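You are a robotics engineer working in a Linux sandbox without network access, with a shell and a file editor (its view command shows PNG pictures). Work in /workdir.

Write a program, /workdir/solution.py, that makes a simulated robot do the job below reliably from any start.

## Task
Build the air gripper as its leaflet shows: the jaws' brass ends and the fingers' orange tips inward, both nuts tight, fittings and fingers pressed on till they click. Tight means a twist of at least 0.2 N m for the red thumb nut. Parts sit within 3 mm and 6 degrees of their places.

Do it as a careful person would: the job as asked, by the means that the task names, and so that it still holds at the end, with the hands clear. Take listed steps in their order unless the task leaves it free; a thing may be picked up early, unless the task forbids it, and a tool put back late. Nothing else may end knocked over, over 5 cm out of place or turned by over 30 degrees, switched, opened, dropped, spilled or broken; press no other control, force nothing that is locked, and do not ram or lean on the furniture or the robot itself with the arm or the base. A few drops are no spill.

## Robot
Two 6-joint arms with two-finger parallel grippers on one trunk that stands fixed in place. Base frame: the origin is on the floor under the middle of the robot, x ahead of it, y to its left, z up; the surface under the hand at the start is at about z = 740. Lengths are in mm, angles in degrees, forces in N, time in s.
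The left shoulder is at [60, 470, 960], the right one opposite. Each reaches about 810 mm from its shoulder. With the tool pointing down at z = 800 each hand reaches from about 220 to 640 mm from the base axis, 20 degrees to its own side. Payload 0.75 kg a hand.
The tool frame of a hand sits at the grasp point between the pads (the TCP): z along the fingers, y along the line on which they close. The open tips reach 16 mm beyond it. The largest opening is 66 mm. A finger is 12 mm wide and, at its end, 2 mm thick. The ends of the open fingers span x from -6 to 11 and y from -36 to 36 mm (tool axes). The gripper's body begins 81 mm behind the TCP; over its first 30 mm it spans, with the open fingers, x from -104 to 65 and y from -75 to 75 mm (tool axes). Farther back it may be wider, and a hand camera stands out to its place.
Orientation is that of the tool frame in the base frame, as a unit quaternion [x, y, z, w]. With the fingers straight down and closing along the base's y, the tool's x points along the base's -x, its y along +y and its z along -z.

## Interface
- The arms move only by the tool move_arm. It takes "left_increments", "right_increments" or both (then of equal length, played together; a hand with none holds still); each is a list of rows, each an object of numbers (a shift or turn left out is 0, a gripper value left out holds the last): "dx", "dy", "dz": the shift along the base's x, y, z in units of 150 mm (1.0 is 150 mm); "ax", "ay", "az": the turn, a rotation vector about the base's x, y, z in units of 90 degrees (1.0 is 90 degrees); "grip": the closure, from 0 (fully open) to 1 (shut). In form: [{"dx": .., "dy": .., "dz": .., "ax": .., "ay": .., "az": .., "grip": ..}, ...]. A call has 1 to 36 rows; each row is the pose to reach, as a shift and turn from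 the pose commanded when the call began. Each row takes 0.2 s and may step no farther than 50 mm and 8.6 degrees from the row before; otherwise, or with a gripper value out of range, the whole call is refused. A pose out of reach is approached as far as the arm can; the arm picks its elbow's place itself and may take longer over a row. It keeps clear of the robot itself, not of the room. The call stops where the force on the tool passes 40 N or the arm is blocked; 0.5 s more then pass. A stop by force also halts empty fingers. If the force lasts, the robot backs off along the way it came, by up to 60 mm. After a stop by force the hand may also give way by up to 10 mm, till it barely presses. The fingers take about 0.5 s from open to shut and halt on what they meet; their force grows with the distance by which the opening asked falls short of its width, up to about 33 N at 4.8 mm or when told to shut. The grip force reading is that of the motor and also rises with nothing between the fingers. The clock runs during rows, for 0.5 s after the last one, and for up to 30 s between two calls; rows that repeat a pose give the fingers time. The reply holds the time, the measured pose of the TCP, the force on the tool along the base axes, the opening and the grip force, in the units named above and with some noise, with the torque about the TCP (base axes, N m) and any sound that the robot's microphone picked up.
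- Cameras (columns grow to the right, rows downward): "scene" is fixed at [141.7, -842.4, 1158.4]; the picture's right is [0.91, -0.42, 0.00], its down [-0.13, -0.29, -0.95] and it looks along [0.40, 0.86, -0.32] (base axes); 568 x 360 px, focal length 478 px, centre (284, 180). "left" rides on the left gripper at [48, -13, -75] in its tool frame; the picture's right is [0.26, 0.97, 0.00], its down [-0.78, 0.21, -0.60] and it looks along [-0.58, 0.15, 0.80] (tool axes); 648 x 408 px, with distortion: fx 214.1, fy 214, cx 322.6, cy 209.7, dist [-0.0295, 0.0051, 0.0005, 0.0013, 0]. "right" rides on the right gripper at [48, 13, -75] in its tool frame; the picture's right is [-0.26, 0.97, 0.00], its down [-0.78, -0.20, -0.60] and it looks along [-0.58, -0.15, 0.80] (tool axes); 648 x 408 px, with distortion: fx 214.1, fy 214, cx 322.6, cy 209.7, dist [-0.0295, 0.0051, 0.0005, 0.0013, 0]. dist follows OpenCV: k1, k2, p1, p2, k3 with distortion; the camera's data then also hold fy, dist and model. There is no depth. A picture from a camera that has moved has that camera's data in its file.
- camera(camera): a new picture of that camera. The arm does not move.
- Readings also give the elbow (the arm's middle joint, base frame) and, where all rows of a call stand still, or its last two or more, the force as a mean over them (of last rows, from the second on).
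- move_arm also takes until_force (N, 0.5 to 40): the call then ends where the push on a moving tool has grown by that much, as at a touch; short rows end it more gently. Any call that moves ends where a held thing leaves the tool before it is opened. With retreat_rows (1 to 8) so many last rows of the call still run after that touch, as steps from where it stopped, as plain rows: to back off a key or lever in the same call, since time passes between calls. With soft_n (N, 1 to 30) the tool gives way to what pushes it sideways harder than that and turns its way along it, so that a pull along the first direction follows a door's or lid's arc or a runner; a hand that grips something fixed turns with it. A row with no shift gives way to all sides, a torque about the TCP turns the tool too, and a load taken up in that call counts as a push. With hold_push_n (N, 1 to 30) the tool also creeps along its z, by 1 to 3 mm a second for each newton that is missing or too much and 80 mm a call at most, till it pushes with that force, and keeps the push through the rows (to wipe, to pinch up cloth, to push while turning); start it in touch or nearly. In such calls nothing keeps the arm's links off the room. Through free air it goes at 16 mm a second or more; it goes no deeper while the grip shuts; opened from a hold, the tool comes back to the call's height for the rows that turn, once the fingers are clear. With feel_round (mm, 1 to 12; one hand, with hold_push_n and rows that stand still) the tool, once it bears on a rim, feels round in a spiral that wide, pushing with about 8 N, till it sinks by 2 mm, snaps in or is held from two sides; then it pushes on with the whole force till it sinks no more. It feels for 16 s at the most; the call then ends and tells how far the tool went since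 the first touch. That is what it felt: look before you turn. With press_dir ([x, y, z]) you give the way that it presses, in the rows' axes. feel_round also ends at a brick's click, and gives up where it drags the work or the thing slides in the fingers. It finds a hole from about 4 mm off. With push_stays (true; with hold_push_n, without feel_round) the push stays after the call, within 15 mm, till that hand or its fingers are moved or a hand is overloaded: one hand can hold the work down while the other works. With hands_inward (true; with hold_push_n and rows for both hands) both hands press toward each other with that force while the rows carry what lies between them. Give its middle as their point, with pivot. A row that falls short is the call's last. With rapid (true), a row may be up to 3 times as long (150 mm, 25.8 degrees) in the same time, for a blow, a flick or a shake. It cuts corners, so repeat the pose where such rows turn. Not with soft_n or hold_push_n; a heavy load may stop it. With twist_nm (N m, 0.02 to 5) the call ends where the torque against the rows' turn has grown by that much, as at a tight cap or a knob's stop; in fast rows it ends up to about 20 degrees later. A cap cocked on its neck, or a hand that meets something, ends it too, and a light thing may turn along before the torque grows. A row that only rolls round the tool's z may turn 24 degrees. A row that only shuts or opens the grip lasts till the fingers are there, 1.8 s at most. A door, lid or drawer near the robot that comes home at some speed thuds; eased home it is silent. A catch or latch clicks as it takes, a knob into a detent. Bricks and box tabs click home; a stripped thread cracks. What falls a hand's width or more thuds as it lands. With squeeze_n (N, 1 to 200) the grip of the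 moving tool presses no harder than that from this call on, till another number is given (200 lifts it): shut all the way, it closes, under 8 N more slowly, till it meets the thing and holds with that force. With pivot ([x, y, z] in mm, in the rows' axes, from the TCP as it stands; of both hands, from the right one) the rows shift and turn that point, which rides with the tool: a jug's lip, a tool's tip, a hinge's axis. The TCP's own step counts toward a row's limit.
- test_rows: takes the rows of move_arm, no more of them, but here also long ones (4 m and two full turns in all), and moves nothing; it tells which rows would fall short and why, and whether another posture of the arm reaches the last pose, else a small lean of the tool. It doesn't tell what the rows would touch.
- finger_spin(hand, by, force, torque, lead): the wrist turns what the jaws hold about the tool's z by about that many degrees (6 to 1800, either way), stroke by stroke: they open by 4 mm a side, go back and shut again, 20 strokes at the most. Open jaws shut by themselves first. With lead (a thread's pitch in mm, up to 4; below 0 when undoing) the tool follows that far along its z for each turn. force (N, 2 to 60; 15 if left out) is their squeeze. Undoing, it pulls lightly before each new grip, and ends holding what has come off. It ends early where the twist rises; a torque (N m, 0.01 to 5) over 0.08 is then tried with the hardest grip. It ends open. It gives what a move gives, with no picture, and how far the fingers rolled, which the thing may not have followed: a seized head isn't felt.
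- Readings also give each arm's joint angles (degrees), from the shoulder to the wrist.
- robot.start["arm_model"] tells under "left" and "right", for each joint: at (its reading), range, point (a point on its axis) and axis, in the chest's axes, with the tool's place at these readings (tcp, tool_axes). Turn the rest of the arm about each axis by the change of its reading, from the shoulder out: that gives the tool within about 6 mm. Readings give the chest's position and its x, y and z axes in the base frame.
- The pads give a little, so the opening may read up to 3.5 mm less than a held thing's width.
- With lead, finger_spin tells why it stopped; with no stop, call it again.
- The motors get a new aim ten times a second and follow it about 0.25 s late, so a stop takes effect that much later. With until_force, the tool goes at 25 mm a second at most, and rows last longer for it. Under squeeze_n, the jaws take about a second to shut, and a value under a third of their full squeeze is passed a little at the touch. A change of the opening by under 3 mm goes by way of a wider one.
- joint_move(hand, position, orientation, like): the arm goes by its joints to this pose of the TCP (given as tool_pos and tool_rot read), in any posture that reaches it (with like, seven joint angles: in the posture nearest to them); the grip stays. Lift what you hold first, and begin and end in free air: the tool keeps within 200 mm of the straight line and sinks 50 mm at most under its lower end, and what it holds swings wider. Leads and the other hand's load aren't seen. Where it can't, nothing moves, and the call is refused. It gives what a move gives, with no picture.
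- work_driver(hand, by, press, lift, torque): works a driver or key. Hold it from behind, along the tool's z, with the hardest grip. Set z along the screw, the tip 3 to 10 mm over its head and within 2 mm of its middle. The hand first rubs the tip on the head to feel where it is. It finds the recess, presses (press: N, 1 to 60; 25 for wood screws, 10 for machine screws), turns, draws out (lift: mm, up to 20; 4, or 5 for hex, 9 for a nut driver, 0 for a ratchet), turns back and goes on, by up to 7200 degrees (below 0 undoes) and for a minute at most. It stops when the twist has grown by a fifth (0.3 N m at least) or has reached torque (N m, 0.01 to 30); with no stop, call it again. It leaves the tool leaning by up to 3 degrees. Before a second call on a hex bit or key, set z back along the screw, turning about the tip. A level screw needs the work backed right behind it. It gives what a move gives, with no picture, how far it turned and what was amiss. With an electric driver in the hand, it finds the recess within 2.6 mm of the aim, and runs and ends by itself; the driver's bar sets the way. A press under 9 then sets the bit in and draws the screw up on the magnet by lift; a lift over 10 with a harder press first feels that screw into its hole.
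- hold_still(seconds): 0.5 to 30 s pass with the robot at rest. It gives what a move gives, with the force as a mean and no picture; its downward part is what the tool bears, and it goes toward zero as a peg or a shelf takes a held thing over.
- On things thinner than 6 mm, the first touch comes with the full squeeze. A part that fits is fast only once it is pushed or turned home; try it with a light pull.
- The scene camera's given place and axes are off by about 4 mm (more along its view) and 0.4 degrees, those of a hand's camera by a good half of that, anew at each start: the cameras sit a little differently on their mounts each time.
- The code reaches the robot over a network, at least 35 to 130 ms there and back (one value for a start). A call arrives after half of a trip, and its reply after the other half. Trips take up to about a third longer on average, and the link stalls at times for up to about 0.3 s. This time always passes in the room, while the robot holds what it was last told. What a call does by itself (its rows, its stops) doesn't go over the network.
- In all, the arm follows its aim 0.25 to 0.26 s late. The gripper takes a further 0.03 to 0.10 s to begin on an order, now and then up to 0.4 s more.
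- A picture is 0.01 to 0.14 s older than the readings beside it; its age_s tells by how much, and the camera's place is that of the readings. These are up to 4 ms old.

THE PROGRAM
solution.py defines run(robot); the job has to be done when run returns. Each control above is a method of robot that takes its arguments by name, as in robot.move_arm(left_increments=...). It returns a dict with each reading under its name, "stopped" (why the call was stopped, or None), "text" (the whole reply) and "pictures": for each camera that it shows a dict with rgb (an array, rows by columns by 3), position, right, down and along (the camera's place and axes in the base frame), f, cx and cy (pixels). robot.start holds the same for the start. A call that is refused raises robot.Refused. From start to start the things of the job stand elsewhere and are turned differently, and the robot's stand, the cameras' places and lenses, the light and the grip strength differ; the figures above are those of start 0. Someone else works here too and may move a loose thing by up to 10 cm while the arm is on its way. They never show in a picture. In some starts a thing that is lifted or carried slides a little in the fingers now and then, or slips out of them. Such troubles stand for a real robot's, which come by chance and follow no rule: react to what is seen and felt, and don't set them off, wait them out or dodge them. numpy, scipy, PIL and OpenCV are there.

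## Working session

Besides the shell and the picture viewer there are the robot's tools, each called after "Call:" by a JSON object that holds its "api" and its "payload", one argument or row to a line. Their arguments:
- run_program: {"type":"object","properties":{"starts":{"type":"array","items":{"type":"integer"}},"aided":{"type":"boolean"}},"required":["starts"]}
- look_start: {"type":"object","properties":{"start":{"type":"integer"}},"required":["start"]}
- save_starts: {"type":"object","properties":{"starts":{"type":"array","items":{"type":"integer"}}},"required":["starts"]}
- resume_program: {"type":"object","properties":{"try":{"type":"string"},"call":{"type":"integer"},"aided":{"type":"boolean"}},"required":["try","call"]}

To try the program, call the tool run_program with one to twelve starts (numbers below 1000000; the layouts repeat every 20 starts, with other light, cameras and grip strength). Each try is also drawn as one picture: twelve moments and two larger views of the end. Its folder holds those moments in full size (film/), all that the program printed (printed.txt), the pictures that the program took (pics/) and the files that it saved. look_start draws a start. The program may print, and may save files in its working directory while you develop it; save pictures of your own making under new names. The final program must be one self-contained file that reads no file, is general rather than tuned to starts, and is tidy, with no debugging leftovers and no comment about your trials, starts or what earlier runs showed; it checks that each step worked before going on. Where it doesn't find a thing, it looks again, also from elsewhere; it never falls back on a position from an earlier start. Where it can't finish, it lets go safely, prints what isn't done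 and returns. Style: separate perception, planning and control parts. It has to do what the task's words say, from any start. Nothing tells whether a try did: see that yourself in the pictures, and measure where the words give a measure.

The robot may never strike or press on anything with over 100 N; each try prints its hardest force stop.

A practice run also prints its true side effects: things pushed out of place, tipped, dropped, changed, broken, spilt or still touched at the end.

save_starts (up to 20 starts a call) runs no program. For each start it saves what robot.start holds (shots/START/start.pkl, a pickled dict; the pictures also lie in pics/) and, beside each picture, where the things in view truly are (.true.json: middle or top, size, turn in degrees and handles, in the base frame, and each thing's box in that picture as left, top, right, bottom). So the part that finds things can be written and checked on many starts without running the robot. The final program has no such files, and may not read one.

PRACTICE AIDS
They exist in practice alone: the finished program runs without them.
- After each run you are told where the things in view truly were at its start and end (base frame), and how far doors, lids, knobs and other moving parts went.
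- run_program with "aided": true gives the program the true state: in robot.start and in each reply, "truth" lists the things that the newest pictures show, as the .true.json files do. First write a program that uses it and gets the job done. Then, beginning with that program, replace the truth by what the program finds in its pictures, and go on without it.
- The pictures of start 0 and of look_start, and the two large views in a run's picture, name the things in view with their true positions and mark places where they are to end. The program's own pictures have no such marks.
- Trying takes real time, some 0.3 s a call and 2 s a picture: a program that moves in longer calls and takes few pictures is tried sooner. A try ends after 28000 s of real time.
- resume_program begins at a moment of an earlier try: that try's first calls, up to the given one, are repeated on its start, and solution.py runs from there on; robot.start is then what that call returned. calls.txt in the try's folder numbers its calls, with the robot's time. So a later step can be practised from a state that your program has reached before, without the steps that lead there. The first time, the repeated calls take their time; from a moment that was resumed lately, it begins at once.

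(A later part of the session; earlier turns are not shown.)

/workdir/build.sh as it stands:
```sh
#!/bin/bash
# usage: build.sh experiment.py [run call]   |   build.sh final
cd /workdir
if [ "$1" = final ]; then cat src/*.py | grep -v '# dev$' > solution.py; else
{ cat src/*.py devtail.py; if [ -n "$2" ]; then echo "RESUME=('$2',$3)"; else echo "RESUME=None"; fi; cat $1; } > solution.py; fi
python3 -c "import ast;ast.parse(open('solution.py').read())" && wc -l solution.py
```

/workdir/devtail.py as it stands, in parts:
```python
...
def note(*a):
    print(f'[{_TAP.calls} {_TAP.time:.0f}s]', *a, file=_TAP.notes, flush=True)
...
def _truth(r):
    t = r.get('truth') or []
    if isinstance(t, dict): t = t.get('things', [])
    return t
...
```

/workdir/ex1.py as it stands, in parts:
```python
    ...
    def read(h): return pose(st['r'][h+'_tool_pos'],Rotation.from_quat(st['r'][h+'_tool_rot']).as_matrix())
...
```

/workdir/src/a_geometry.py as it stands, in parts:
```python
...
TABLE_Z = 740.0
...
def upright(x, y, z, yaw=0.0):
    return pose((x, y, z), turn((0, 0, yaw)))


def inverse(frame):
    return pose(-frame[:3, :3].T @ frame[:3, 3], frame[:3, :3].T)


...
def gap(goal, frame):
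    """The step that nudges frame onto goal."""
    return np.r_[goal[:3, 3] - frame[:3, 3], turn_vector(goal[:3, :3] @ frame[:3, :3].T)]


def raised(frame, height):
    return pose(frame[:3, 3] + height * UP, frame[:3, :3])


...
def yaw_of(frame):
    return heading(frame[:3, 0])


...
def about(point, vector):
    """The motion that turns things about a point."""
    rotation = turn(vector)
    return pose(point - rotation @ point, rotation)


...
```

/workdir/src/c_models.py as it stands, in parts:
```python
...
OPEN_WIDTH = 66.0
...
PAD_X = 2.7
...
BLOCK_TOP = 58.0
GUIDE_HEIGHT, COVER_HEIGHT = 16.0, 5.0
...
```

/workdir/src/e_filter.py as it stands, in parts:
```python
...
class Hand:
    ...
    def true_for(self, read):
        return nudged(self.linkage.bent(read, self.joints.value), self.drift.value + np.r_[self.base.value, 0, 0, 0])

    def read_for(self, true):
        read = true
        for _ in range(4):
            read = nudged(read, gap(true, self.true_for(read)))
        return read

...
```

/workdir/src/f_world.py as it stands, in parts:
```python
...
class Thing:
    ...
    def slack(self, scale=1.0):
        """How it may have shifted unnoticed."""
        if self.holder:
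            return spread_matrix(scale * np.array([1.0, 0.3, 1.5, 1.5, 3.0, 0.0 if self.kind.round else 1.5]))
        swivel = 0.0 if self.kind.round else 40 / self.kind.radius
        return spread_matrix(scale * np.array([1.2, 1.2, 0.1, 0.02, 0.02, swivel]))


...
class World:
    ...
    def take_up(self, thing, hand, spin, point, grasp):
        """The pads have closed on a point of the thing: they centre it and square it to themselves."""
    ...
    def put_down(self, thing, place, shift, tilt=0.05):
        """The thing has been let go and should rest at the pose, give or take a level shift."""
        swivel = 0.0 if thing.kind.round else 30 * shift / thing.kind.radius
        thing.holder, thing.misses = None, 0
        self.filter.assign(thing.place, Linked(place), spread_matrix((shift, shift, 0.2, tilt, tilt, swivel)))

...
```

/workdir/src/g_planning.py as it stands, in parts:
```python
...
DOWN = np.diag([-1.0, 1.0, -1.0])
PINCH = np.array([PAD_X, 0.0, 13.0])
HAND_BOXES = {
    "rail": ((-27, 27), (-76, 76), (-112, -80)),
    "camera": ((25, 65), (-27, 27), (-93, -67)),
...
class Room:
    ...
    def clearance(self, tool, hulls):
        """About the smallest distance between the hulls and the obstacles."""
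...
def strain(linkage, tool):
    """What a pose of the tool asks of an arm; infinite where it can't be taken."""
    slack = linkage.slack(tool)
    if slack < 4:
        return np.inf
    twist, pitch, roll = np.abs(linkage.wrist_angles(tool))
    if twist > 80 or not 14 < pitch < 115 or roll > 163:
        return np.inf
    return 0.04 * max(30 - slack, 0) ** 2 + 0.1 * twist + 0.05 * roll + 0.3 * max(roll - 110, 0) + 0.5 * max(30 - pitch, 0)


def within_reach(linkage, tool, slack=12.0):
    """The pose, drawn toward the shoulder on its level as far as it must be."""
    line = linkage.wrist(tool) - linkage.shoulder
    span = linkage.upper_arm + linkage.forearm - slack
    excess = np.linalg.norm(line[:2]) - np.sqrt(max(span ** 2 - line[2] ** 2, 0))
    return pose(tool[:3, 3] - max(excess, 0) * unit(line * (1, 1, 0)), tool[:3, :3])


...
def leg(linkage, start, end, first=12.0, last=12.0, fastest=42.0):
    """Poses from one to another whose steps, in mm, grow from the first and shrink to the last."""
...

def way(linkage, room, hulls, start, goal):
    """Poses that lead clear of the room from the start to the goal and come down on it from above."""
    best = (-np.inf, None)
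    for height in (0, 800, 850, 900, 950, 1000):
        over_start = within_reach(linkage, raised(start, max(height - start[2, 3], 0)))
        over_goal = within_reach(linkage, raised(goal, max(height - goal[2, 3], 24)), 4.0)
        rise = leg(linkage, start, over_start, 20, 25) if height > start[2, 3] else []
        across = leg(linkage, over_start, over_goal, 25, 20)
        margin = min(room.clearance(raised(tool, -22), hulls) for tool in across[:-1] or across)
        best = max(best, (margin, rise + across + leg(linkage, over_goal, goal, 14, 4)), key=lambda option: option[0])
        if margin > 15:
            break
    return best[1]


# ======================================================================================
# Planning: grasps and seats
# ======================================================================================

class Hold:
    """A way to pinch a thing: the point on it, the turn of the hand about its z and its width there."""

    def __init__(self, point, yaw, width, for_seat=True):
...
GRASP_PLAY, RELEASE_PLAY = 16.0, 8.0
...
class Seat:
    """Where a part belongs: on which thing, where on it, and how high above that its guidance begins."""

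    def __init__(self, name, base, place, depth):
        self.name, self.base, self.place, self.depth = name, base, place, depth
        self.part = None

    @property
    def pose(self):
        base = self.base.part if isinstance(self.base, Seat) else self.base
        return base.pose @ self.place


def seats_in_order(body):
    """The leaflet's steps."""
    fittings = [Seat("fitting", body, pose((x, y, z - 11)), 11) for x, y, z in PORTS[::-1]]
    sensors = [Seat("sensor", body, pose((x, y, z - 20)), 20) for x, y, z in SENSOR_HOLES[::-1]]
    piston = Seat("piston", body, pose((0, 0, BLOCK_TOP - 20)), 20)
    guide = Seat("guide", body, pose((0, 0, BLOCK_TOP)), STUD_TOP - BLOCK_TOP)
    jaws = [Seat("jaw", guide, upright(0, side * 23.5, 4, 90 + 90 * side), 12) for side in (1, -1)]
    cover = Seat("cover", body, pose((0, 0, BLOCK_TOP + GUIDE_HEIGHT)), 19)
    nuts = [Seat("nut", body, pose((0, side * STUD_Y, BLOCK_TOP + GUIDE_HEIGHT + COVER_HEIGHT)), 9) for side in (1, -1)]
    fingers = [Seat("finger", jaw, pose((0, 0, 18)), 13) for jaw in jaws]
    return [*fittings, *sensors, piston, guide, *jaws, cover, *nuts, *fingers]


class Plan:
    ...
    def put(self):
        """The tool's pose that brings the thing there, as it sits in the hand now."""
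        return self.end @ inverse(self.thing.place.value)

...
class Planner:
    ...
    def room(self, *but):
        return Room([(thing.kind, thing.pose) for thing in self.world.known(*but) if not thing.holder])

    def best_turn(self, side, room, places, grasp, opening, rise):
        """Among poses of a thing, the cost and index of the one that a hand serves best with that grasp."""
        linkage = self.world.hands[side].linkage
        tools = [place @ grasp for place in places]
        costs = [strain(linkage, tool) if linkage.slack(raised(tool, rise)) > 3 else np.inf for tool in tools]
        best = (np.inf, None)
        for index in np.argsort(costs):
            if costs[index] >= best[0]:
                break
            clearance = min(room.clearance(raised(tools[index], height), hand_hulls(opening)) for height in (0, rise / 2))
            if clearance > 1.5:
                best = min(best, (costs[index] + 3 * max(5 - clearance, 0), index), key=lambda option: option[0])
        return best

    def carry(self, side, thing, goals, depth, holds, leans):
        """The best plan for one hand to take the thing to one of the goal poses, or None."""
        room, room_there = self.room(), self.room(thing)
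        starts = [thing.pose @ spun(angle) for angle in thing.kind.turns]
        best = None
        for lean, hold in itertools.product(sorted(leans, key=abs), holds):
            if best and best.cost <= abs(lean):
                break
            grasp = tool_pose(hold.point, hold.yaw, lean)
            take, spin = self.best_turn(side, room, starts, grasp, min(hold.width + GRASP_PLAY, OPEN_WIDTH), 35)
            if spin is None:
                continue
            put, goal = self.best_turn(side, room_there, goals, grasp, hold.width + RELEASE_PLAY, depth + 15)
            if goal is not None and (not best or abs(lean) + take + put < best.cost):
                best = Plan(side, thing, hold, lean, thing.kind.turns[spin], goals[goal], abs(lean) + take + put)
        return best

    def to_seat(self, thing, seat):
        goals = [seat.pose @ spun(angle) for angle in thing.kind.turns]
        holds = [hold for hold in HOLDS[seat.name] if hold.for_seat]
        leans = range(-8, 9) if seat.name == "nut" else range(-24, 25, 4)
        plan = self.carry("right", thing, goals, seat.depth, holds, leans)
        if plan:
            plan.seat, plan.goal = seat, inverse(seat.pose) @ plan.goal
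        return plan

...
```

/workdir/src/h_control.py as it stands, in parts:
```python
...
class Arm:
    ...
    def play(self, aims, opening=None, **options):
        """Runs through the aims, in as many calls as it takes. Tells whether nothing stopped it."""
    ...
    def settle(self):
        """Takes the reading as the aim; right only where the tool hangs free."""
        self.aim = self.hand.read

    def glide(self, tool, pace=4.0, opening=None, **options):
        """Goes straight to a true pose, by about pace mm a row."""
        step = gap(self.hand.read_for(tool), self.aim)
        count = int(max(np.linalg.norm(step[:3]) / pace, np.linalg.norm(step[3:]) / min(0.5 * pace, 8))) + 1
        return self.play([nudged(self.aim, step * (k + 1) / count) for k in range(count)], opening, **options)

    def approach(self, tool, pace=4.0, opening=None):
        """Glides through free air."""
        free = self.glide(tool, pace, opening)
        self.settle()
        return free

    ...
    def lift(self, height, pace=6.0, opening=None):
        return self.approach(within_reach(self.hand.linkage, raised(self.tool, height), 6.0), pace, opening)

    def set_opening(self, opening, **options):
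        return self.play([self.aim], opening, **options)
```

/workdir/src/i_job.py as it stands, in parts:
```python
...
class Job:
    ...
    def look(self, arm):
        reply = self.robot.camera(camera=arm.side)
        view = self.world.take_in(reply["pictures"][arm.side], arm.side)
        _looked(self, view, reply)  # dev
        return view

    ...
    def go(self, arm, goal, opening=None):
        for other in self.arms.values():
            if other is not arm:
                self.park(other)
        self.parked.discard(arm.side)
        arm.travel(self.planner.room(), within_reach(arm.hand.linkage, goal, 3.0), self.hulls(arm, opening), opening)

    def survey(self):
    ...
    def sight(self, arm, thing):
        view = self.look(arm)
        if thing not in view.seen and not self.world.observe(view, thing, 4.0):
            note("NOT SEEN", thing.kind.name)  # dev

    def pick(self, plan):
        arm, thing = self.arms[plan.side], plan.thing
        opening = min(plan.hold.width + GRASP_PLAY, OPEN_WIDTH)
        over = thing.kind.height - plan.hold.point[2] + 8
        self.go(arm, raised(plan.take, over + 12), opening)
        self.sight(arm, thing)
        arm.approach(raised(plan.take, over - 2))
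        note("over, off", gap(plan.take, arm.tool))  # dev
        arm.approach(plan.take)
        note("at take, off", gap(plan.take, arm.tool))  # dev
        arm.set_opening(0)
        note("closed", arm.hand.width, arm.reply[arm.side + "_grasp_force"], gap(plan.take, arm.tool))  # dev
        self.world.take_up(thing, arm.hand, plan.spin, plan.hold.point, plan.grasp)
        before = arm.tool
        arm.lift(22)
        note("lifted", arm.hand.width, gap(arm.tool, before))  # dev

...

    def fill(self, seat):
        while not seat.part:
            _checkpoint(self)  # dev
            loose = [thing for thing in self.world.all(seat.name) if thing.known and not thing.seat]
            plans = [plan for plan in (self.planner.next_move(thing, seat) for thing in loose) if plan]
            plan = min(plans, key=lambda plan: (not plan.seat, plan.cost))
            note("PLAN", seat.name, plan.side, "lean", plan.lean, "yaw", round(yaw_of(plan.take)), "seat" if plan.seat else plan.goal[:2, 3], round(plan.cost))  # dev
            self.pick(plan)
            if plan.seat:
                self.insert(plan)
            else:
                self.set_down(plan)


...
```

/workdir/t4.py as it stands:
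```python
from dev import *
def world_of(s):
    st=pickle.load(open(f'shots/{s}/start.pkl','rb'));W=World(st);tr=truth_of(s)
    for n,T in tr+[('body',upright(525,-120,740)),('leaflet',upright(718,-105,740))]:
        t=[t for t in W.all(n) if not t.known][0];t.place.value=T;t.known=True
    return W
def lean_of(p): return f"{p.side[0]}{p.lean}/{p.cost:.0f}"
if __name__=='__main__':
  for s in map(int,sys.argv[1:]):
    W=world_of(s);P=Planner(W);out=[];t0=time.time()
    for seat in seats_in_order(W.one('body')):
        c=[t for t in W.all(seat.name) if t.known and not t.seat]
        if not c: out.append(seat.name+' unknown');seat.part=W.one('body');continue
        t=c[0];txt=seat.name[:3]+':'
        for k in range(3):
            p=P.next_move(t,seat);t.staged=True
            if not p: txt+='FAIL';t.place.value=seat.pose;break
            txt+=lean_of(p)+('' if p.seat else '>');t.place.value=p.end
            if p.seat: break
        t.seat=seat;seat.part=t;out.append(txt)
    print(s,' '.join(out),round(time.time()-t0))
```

View /workdir/v/a.png

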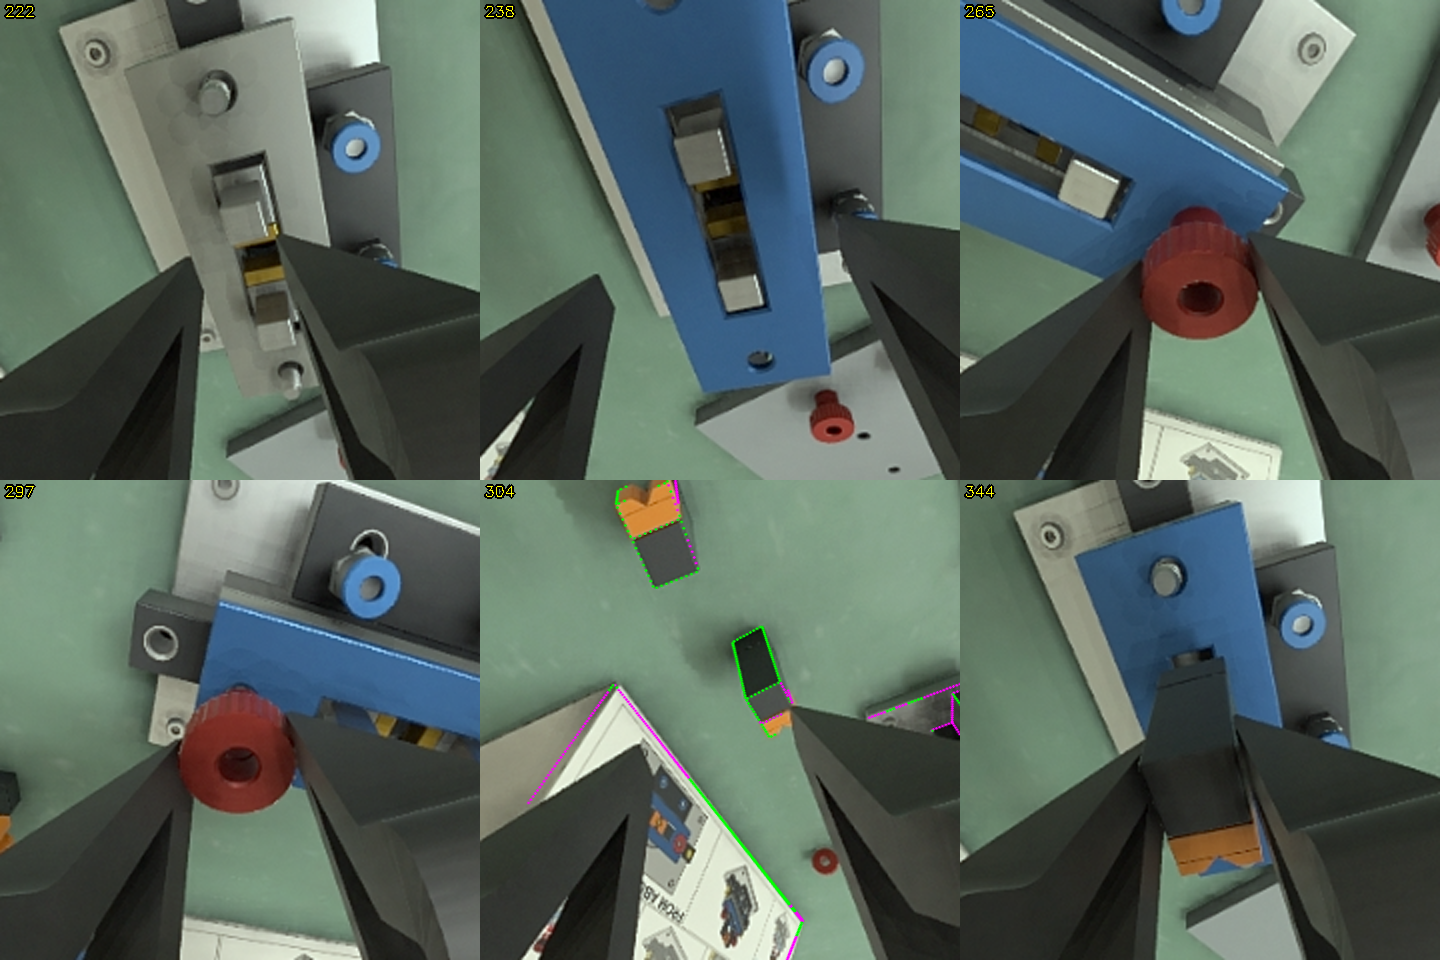

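```bash
cd /workdir && python3 - <<'E'
p='/workdir/src/g_planning.py';s=open(p).read()
s=s.replace('''    if slack < 4:
        return np.inf
''','''    if slack < LEAST_SLACK:
        return np.inf
''').replace("0.04 * max(30 - slack, 0) ** 2","0.04 * max(EASY_SLACK - slack, 0) ** 2")
s=s.replace('''PINCH = np.array([PAD_X, 0.0, 13.0])
''','''PINCH = np.array([PAD_X, 0.0, 13.0])
LEAST_SLACK, EASY_SLACK = 10.0, 38.0
''')
s=s.replace("def within_reach(linkage, tool, slack=12.0):","def within_reach(linkage, tool, slack=LEAST_SLACK):")
a=s.index('def way(');b=s.index('# =====',a)
s=s[:a]+'''def way(linkage, room, hulls, start, goal):
    """Poses that lead clear of the room from the start to the goal and come down on it from above.

    They keep away from the stretched arm, which is slow to follow.
    """
    near_goal = within_reach(linkage, raised(goal, 12))
    best = (-np.inf, None)
    for height in (0, 810, 845, 880, 915, 950, 1000):
        over_start = within_reach(linkage, raised(start, max(height - start[2, 3], 0)), 28.0)
        over_goal = within_reach(linkage, raised(goal, max(height - goal[2, 3], 28)), 28.0)
        rise = leg(linkage, start, over_start, 14, 25) if height > start[2, 3] else []
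        across = leg(linkage, over_start if rise else start, over_goal, 25, 20)
        across = [within_reach(linkage, tool, 22.0) for tool in across]
        fall = leg(linkage, over_goal, near_goal, 16, 7) + leg(linkage, near_goal, goal, 6, 4)
        margin = min(room.clearance(raised(tool, -8), hulls) for tool in across)
        best = max(best, (margin, rise + across + fall), key=lambda option: option[0])
        if margin > 14:
            break
    return best[1]


'''+s[b:]
s=s.replace("if linkage.slack(raised(tool, rise)) > 3 else","if linkage.slack(raised(tool, rise)) > LEAST_SLACK else")
s=s.replace('''        leans = range(-8, 9) if seat.name == "nut" else range(-24, 25, 4)
        plan = self.carry("right", thing, goals, seat.depth, holds, leans)''','''        plan = self.carry("right", thing, goals, seat.depth, holds, range(-28, 29, 4))''')
s=s.replace("hold.width + GRASP_PLAY, OPEN_WIDTH), 35)","hold.width + GRASP_PLAY, OPEN_WIDTH), 25)")
s=s.replace("COVER_HEIGHT)), 9) for side in (1, -1)]","COVER_HEIGHT)), 9) for side in (-1, 1)]")
s=s.replace("pose((0, 0, BLOCK_TOP + GUIDE_HEIGHT)), 19)","pose((0, 0, BLOCK_TOP + GUIDE_HEIGHT)), 19)")
open(p,'w').write(s)

p='/workdir/src/h_control.py';s=open(p).read()
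s=s.replace("within_reach(self.hand.linkage, raised(self.tool, height), 6.0)","within_reach(self.hand.linkage, raised(self.tool, height), 7.0)")
s=s.replace('''    @property
    def force(self):''','''    @property
    def twist(self):
        return self.reply[f"{self.side}_torque"][2]

    @property
    def force(self):''')
open(p,'w').write(s)

p='/workdir/src/i_job.py';s=open(p).read()
s=s.replace("within_reach(arm.hand.linkage, goal, 3.0)","within_reach(arm.hand.linkage, goal)")
a=s.index('    def pick(self, plan):');b=s.index('    def fill(self, seat):')
s=s[:a]+'''    def line_up(self, arm, goal, tolerance):
        """Sinks to a pose in free air, and corrects what it is off sideways."""
        for _ in range(3):
            arm.approach(goal, 3.0 if arm.tool[2, 3] - goal[2, 3] < 25 else 6.0)
            off = gap(goal, arm.tool)
            note("lined up", off)  # dev
            if np.linalg.norm(off[:2]) < tolerance:
                return
            goal = raised(goal, -min(1.0, off[2] + 1.0)) if off[2] > -1 else goal

    def pick(self, plan):
        arm, thing = self.arms[plan.side], plan.thing
        opening = min(plan.hold.width + GRASP_PLAY, OPEN_WIDTH)
        over = thing.kind.height - plan.hold.point[2] + 8
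        self.go(arm, raised(plan.take, over + 10), opening)
        note("came", gap(raised(plan.take, over + 10), arm.tool))  # dev
        self.sight(arm, thing)
        self.line_up(arm, raised(plan.take, over), 3.5)
        arm.approach(plan.take)
        note("at take, off", gap(plan.take, arm.tool))  # dev
        arm.set_opening(0)
        note("closed", arm.hand.width, arm.reply[arm.side + "_grasp_force"], gap(plan.take, arm.tool))  # dev
        self.world.take_up(thing, arm.hand, plan.spin, plan.hold.point, plan.grasp)
        arm.lift(22)

    def let_go(self, plan, shift):
        arm, thing = self.arms[plan.side], plan.thing
        place = plan.end if plan.seat else upright(*thing.pose[:2, 3], TABLE_Z, yaw_of(thing.pose))
        before = arm.tool
        arm.set_opening(plan.hold.width + RELEASE_PLAY)
        note("opened", gap(arm.tool, before), arm.force)  # dev
        self.world.put_down(thing, place, shift)
        arm.settle()
        arm.lift(thing.kind.height - plan.hold.point[2] + 12)
        note("off", gap(arm.tool, before))  # dev

    def set_down(self, plan):
        arm, thing = self.arms[plan.side], plan.thing
        self.go(arm, raised(plan.put, 14))
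        self.sight(arm, thing)
        note("in hand", gap(thing.place.value, inverse(plan.grasp)))  # dev
        plan.goal = upright(*thing.pose[:2, 3], TABLE_Z, yaw_of(thing.pose))
        arm.glide(raised(plan.put, -2), 3.0)
        note("down, off", gap(plan.put, arm.tool), arm.force)  # dev
        self.let_go(plan, 1.5)
        thing.staged = True
        self.sight(arm, thing)

    def insert(self, plan):
        arm, thing, seat = self.arms[plan.side], plan.thing, plan.seat
        self.go(arm, raised(plan.put, seat.depth + 16))
        note("came", gap(raised(plan.put, seat.depth + 16), arm.tool))  # dev
        self.sight(arm, thing)
        note("in hand", gap(thing.place.value, inverse(plan.grasp)))  # dev
        self.line_up(arm, raised(plan.put, seat.depth + 8), 5.0)
        self.sight(arm, thing)
        self.line_up(arm, raised(plan.put, seat.depth + 4), 1.5)
        self.enter(plan)

    def screw(self, plan):
        arm, thing, seat = self.arms[plan.side], plan.thing, plan.seat
        axis, start = seat.pose[:3, 3], arm.hand.true_for(arm.aim)
        linkage = arm.hand.linkage
        def tool(angle, depth=0.0):
            return raised(about(axis, (0, 0, -angle)) @ start, -depth)
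        def limit(sign):
            angle = 0
            while abs(angle) < 150 and strain(linkage, arm.hand.read_for(tool(angle + 8 * sign))) < 60:
                angle += 8 * sign
            return angle
        low, high, now = limit(-1), limit(1), 0
        note("stroke", low, high)  # dev
        touch = arm.tool[2, 3]
        for stroke in range(14):
            depth = touch - arm.tool[2, 3] if stroke == 0 else depth
            free = arm.play([arm.aim] + [arm.hand.read_for(tool(a, depth)) for a in range(now + 8, high + 1, 8)], 0, twist_nm=0.25)
            note("turned", free, "z", round(arm.tool[2, 3] - plan.put[2, 3], 1), "twist", arm.twist, arm.force, arm.hand.width, "left", gap(tool(high, depth), arm.tool))  # dev
            self.look(arm)
            note("   yaw", [(t["yaw"], t["centre"]) for t in _truth(_TAP.last) if "nut" in t["name"]])  # dev
            if not free:
                break
            depth = touch - arm.tool[2, 3]
            arm.play([arm.aim] + [arm.hand.read_for(tool(a, depth - 3)) for a in range(high - 8, low - 1, -8)], plan.hold.width + 10)
            note("back", gap(tool(low, depth - 3), arm.tool), arm.twist)  # dev
            now = low

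    def enter(self, plan):
        arm, thing, seat = self.arms[plan.side], plan.thing, plan.seat
        arm.glide(raised(plan.put, 2 if seat.name == "nut" else -3), 3.0)
        note("in, off", gap(plan.put, arm.tool), arm.force)  # dev
        self.look(arm)  # dev
        if seat.name == "nut":
            self.screw(plan)
        elif seat.name in ("fitting", "finger"):
            for k in range(3):
                arm.glide(raised(plan.put, -10 - 7 * k), 3.0)
                note("pushed, off", gap(plan.put, arm.tool), arm.force)  # dev
                if "heard" in arm.reply["text"]:
                    break
            arm.glide(plan.put, 8.0)
            note("eased, off", gap(plan.put, arm.tool), arm.force)  # dev
        self.let_go(plan, 0.5)
        thing.seat, seat.part = seat, thing
        self.sight(arm, thing)

'''+s[b:]
open(p,'w').write(s)
E
cat > ex.py <<'E'
def _experiment(job, plan):
    job.survey()
    for seat in job.seats[4:]: job.fill(seat)
E
./build.sh ex.py; time python3 t4.py 0 1 2 3 4 5
```

```text
1849 solution.py
0 fit:r24/32 fit:l5/6>r0/1 sen:l5/6>r20/36 sen:l5/6>r0/2 pis:l5/6>r4/16 gui:r4/17 jaw:r12/30 jaw:r0/5 cov:r4/19 nut:r16/17 nut:r28/36 fin:r10/15>r12/30 fin:r10/11>r0/13 7
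1 fit:r24/36 fit:l5/6>r0/1 sen:l5/6>r20/36 sen:l5/6>r0/2 pis:l5/6>r4/16 gui:r4/18 jaw:r-20/74>r-12/28 jaw:r0/5 cov:r4/20 nut:r12/13 nut:r20/21 fin:r30/44>r12/26 fin:FAIL 8
2 fit:r8/12 fit:r24/34 sen:r20/34 sen:l5/5>r0/2 pis:l5/5>r4/15 gui:r4/16 jaw:r25/53>r8/22 jaw:r0/6 cov:r4/19 nut:r4/4 nut:r20/21 fin:r5/8>r12/29 fin:r4/13 8
3 fit:r24/38 fit:l5/6>r0/1 sen:l5/6>r20/36 sen:l5/6>r0/2 pis:l5/6>r4/16 gui:r4/18 jaw:r35/60>r12/22 jaw:r8/11 cov:r4/20 nut:r12/13 nut:r20/21 fin:r20/33>r12/30 fin:r15/26>r4/13 8
4 fit:r0/2 fit:r12/14 sen:r20/35 sen:r16/21 pis:l10/11>r4/15 gui:r4/18 jaw:r12/18 jaw:r4/12 cov:r4/18 nut:r0/0 nut:r16/17 fin:r-40/82>r16/28 fin:r4/12 7
5 fit:l5/5>r0/1 fit:l5/5>r0/1 sen:l5/6>r20/36 sen:l5/6>r0/2 pis:l20/20>r4/15 gui:r4/16 jaw:r12/17 jaw:r0/6 cov:r4/19 nut:l5/6>r0/0 nut:l5/7>r16/17 fin:r25/39>r-16/28 fin:r25/38>r4/10 8
real	0m46.425s
user	0m46.027s
sys	0m0.124s
```

```bash
cd /workdir; ls; wc -l src/*.py devtail.py ex.py build.sh; cat ex.py; cat build.sh
```

```text
build.sh
cams3.pkl
dev.py
devtail.py
dims1.py
ex.py
ex1.py
ex2.py
ex_base.py
mont.py
old
pics
runs
shots
solution.py
src
st3.py
start0
t1.py
t2.py
t3.py
t4.py
t5.py
t6.py
t7.py
t8.py
t9.py
v
vw.py
  159 src/a_geometry.py
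  133 src/b_shapes.py
  167 src/c_models.py
  255 src/d_vision.py
  135 src/e_filter.py
  299 src/f_world.py
  301 src/g_planning.py
  109 src/h_control.py
  200 src/i_job.py
   87 devtail.py
    3 ex.py
    6 build.sh
 1854 total
def _experiment(job, plan):
    job.survey()
    for seat in job.seats[4:]: job.fill(seat)
#!/bin/bash
# usage: build.sh experiment.py [run call]   |   build.sh final
cd /workdir
if [ "$1" = final ]; then cat src/*.py | grep -v '# dev$' > solution.py; else
{ cat src/*.py devtail.py; if [ -n "$2" ]; then echo "RESUME=('$2',$3)"; else echo "RESUME=None"; fi; cat $1; } > solution.py; fi
python3 -c "import ast;ast.parse(open('solution.py').read())" && wc -l solution.py
```

```bash
cd /workdir; cat src/h_control.py src/i_job.py
```

```text
# ======================================================================================
# Control: one arm
# ======================================================================================

ROW_UNITS = np.array([150.0, 150, 150, 90, 90, 90])
ROW_KEYS = ("dx", "dy", "dz", "ax", "ay", "az")
MOST_ROWS = 34
FRICTION_LAG = np.array([0.1, 1.0, 0.3, 0.22, 0.12, 0.12])


class Arm:
    """Moves a hand to true poses.

    Friction keeps each joint behind its order by a small angle, in the direction it last turned. The
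    order leads by that angle, so that the tool goes straight even where a joint turns round. aim is the
    reading that the present order should give in free air.
    """

    def __init__(self, robot, hand):
        self.robot, self.hand, self.side = robot, hand, hand.side
        self.aim = hand.read
        self.lead = np.zeros(6)
        self.reply = robot.start
        self.opening = OPEN_WIDTH

    @property
    def tool(self):
        return self.hand.true_for(self.hand.read)

    @property
    def twist(self):
        return self.reply[f"{self.side}_torque"][2]

    @property
    def force(self):
        return np.array(self.reply[f"{self.side}_ft_force"])

    def heard(self, reply):
        self.reply = reply
        self.hand.move_to(read_pose(reply, self.side))
        self.hand.width = reply[f"{self.side}_grip_width"]
        return reply

    def order(self, aim, lead):
        """The shoulder's friction grows with the reach."""
        linkage = self.hand.linkage
        reach = np.linalg.norm((linkage.wrist(aim) - linkage.shoulder)[:2])
        return linkage.bent(aim, lead * FRICTION_LAG * (1, 0.3 + reach / 800, 1, 1, 1, 1))

    def leading(self, aims):
        """Rows for the aims, as (order, aim, lead); a step that is too long for one row takes several."""
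        rows = [(self.order(self.aim, self.lead), self.aim, self.lead)]
        for aim in aims:
            last_order, last_aim, last_lead = rows[-1]
            turned = np.linalg.solve(self.hand.linkage.slopes(aim), gap(aim, last_aim))
            lead = np.clip(last_lead + turned / 0.04, -1, 1)
            step = gap(self.order(aim, lead), last_order)
            count = int(max(np.linalg.norm(step[:3]) / 48, np.linalg.norm(step[3:]) / 8.4)) + 1
            rows += [(nudged(last_order, step * k / count), nudged(last_aim, gap(aim, last_aim) * k / count),
                      last_lead + (lead - last_lead) * k / count) for k in range(1, count + 1)]
        return rows[1:]

    def play(self, aims, opening=None, **options):
        """Runs through the aims, in as many calls as it takes. Tells whether nothing stopped it."""
        if opening is not None:
            self.opening = float(np.clip(opening, 0, OPEN_WIDTH))
        rows = self.leading(aims)
        while rows:
            start = self.order(self.aim, self.lead)
            steps = [gap(order, start) for order, _, _ in rows[:MOST_ROWS]]
            increments = [dict(zip(ROW_KEYS, (step / ROW_UNITS).tolist()), grip=1 - self.opening / OPEN_WIDTH)
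                          for step in itertools.takewhile(lambda step: np.linalg.norm(step[3:]) < 165, steps)]
            reply = self.heard(self.robot.move_arm(**{f"{self.side}_increments": increments}, **options))
            _, self.aim, self.lead = rows[len(increments) - 1]
            del rows[:len(increments)]
            if reply["stopped"]:
                self.settle()
                return False
        return True

    def settle(self):
        """Takes the reading as the aim; right only where the tool hangs free."""
        self.aim = self.hand.read

    def glide(self, tool, pace=4.0, opening=None, **options):
        """Goes straight to a true pose, by about pace mm a row."""
        step = gap(self.hand.read_for(tool), self.aim)
        count = int(max(np.linalg.norm(step[:3]) / pace, np.linalg.norm(step[3:]) / min(0.5 * pace, 8))) + 1
        return self.play([nudged(self.aim, step * (k + 1) / count) for k in range(count)], opening, **options)

    def approach(self, tool, pace=4.0, opening=None):
        """Glides through free air."""
        free = self.glide(tool, pace, opening)
        self.settle()
        return free

    def travel(self, room, goal, hulls, opening=None):
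        tools = way(self.hand.linkage, room, hulls, self.hand.true_for(self.aim), goal)
        free = self.play([self.hand.read_for(tool) for tool in tools], opening)
        self.settle()
        return free

    def lift(self, height, pace=6.0, opening=None):
        return self.approach(within_reach(self.hand.linkage, raised(self.tool, height), 7.0), pace, opening)

    def set_opening(self, opening, **options):
        return self.play([self.aim], opening, **options)


# ======================================================================================
# Control: the job
# ======================================================================================

PARKS = {"left": tool_pose((270, 300, 980)), "right": tool_pose((320, -330, 960))}
LOOKOUTS = {
    "left": [((400, 110, 925), 0), ((330, 130, 925), 0), ((480, 130, 925), 30)],
    "right": [((420, -130, 925), 0), ((400, -300, 925), 0), ((560, -300, 925), 0), ((540, -230, 925), 60),
              ((560, -340, 900), -50), ((600, -260, 900), 20), ((330, -220, 925), -40)],
}


class Setback(Exception):
    """A step didn't go as planned."""


class Job:
    def __init__(self, robot):
        self.robot, self.world = robot, World(robot.start)
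        self.planner = Planner(self.world)
        self.arms = {side: Arm(robot, hand) for side, hand in self.world.hands.items()}
        self.seats = seats_in_order(self.world.one("body"))
        self.parked = set()

    # Looking and getting about

    def look(self, arm):
        reply = self.robot.camera(camera=arm.side)
        view = self.world.take_in(reply["pictures"][arm.side], arm.side)
        _looked(self, view, reply)  # dev
        return view

    def hulls(self, arm, opening=None):
        held = [thing for thing in self.world.things if thing.holder is arm.hand]
        return hand_hulls(round(opening or arm.hand.width)) + [Hull(apply(thing.place.value, thing.kind.corners)) for thing in held]

    def park(self, arm):
        if arm.side not in self.parked:
            arm.travel(self.planner.room(), PARKS[arm.side], self.hulls(arm))
            self.parked.add(arm.side)

    def go(self, arm, goal, opening=None):
        for other in self.arms.values():
            if other is not arm:
                self.park(other)
        self.parked.discard(arm.side)
        arm.travel(self.planner.room(), within_reach(arm.hand.linkage, goal), self.hulls(arm, opening), opening)

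    def survey(self):
        world = self.world
        for spot, yaw in LOOKOUTS["left"]:
            self.go(self.arms["left"], tool_pose(spot, yaw), OPEN_WIDTH)
            view = self.look(self.arms["left"])
            world.find(view, "board")
            if world.one("board").known:
                world.fill_nests(view)
                break
        for number, (spot, yaw) in enumerate(LOOKOUTS["right"]):
            self.go(self.arms["right"], tool_pose(spot, yaw), OPEN_WIDTH)
            view = self.look(self.arms["right"])
            world.find(view, "body")
            world.find_leaflet(view)
            for name in ("guide", "cover", *(("finger", "jaw") if number > 0 else ())):
                world.find(view, name)
            if all(thing.known for thing in world.things):
                break
        _report(self)  # dev

    # Taking and putting

    def sight(self, arm, thing):
        view = self.look(arm)
        if thing not in view.seen and not self.world.observe(view, thing, 4.0):
            note("NOT SEEN", thing.kind.name)  # dev

    def line_up(self, arm, goal, tolerance):
        """Sinks to a pose in free air, and corrects what it is off sideways."""
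        for _ in range(3):
            arm.approach(goal, 3.0 if arm.tool[2, 3] - goal[2, 3] < 25 else 6.0)
            off = gap(goal, arm.tool)
            note("lined up", off)  # dev
            if np.linalg.norm(off[:2]) < tolerance:
                return
            goal = raised(goal, -min(1.0, off[2] + 1.0)) if off[2] > -1 else goal

    def pick(self, plan):
        arm, thing = self.arms[plan.side], plan.thing
        opening = min(plan.hold.width + GRASP_PLAY, OPEN_WIDTH)
        over = thing.kind.height - plan.hold.point[2] + 8
        self.go(arm, raised(plan.take, over + 10), opening)
        note("came", gap(raised(plan.take, over + 10), arm.tool))  # dev
        self.sight(arm, thing)
        self.line_up(arm, raised(plan.take, over), 3.5)
        arm.approach(plan.take)
        note("at take, off", gap(plan.take, arm.tool))  # dev
        arm.set_opening(0)
        note("closed", arm.hand.width, arm.reply[arm.side + "_grasp_force"], gap(plan.take, arm.tool))  # dev
        self.world.take_up(thing, arm.hand, plan.spin, plan.hold.point, plan.grasp)
        arm.lift(22)

    def let_go(self, plan, shift):
        arm, thing = self.arms[plan.side], plan.thing
        place = plan.end if plan.seat else upright(*thing.pose[:2, 3], TABLE_Z, yaw_of(thing.pose))
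        before = arm.tool
        arm.set_opening(plan.hold.width + RELEASE_PLAY)
        note("opened", gap(arm.tool, before), arm.force)  # dev
        self.world.put_down(thing, place, shift)
        arm.settle()
        arm.lift(thing.kind.height - plan.hold.point[2] + 12)
        note("off", gap(arm.tool, before))  # dev

    def set_down(self, plan):
        arm, thing = self.arms[plan.side], plan.thing
        self.go(arm, raised(plan.put, 14))
        self.sight(arm, thing)
        note("in hand", gap(thing.place.value, inverse(plan.grasp)))  # dev
        plan.goal = upright(*thing.pose[:2, 3], TABLE_Z, yaw_of(thing.pose))
        arm.glide(raised(plan.put, -2), 3.0)
        note("down, off", gap(plan.put, arm.tool), arm.force)  # dev
        self.let_go(plan, 1.5)
        thing.staged = True
        self.sight(arm, thing)

    def insert(self, plan):
        arm, thing, seat = self.arms[plan.side], plan.thing, plan.seat
        self.go(arm, raised(plan.put, seat.depth + 16))
        note("came", gap(raised(plan.put, seat.depth + 16), arm.tool))  # dev
        self.sight(arm, thing)
        note("in hand", gap(thing.place.value, inverse(plan.grasp)))  # dev
        self.line_up(arm, raised(plan.put, seat.depth + 8), 5.0)
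        self.sight(arm, thing)
        self.line_up(arm, raised(plan.put, seat.depth + 4), 1.5)
        self.enter(plan)

    def screw(self, plan):
        arm, thing, seat = self.arms[plan.side], plan.thing, plan.seat
        axis, start = seat.pose[:3, 3], arm.hand.true_for(arm.aim)
        linkage = arm.hand.linkage
        def tool(angle, depth=0.0):
            return raised(about(axis, (0, 0, -angle)) @ start, -depth)
        def limit(sign):
            angle = 0
            while abs(angle) < 150 and strain(linkage, arm.hand.read_for(tool(angle + 8 * sign))) < 60:
                angle += 8 * sign
            return angle
        low, high, now = limit(-1), limit(1), 0
        note("stroke", low, high)  # dev
        touch = arm.tool[2, 3]
        for stroke in range(14):
            depth = touch - arm.tool[2, 3] if stroke == 0 else depth
            free = arm.play([arm.aim] + [arm.hand.read_for(tool(a, depth)) for a in range(now + 8, high + 1, 8)], 0, twist_nm=0.25)
            note("turned", free, "z", round(arm.tool[2, 3] - plan.put[2, 3], 1), "twist", arm.twist, arm.force, arm.hand.width, "left", gap(tool(high, depth), arm.tool))  # dev
            self.look(arm)
            note("   yaw", [(t["yaw"], t["centre"]) for t in _truth(_TAP.last) if "nut" in t["name"]])  # dev
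            if not free:
                break
            depth = touch - arm.tool[2, 3]
            arm.play([arm.aim] + [arm.hand.read_for(tool(a, depth - 3)) for a in range(high - 8, low - 1, -8)], plan.hold.width + 10)
            note("back", gap(tool(low, depth - 3), arm.tool), arm.twist)  # dev
            now = low

    def enter(self, plan):
        arm, thing, seat = self.arms[plan.side], plan.thing, plan.seat
        arm.glide(raised(plan.put, 2 if seat.name == "nut" else -3), 3.0)
        note("in, off", gap(plan.put, arm.tool), arm.force)  # dev
        self.look(arm)  # dev
        if seat.name == "nut":
            self.screw(plan)
        elif seat.name in ("fitting", "finger"):
            for k in range(3):
                arm.glide(raised(plan.put, -10 - 7 * k), 3.0)
                note("pushed, off", gap(plan.put, arm.tool), arm.force)  # dev
                if "heard" in arm.reply["text"]:
                    break
            arm.glide(plan.put, 8.0)
            note("eased, off", gap(plan.put, arm.tool), arm.force)  # dev
        self.let_go(plan, 0.5)
        thing.seat, seat.part = seat, thing
        self.sight(arm, thing)

    def fill(self, seat):
        while not seat.part:
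            _checkpoint(self)  # dev
            loose = [thing for thing in self.world.all(seat.name) if thing.known and not thing.seat]
            plans = [plan for plan in (self.planner.next_move(thing, seat) for thing in loose) if plan]
            plan = min(plans, key=lambda plan: (not plan.seat, plan.cost))
            note("PLAN", seat.name, plan.side, "lean", plan.lean, "yaw", round(yaw_of(plan.take)), "seat" if plan.seat else plan.goal[:2, 3], round(plan.cost))  # dev
            self.pick(plan)
            if plan.seat:
                self.insert(plan)
            else:
                self.set_down(plan)


def run(robot):
    robot = _tap(robot)  # dev
    job = Job(robot)
    return _dev_run(job)  # dev
```

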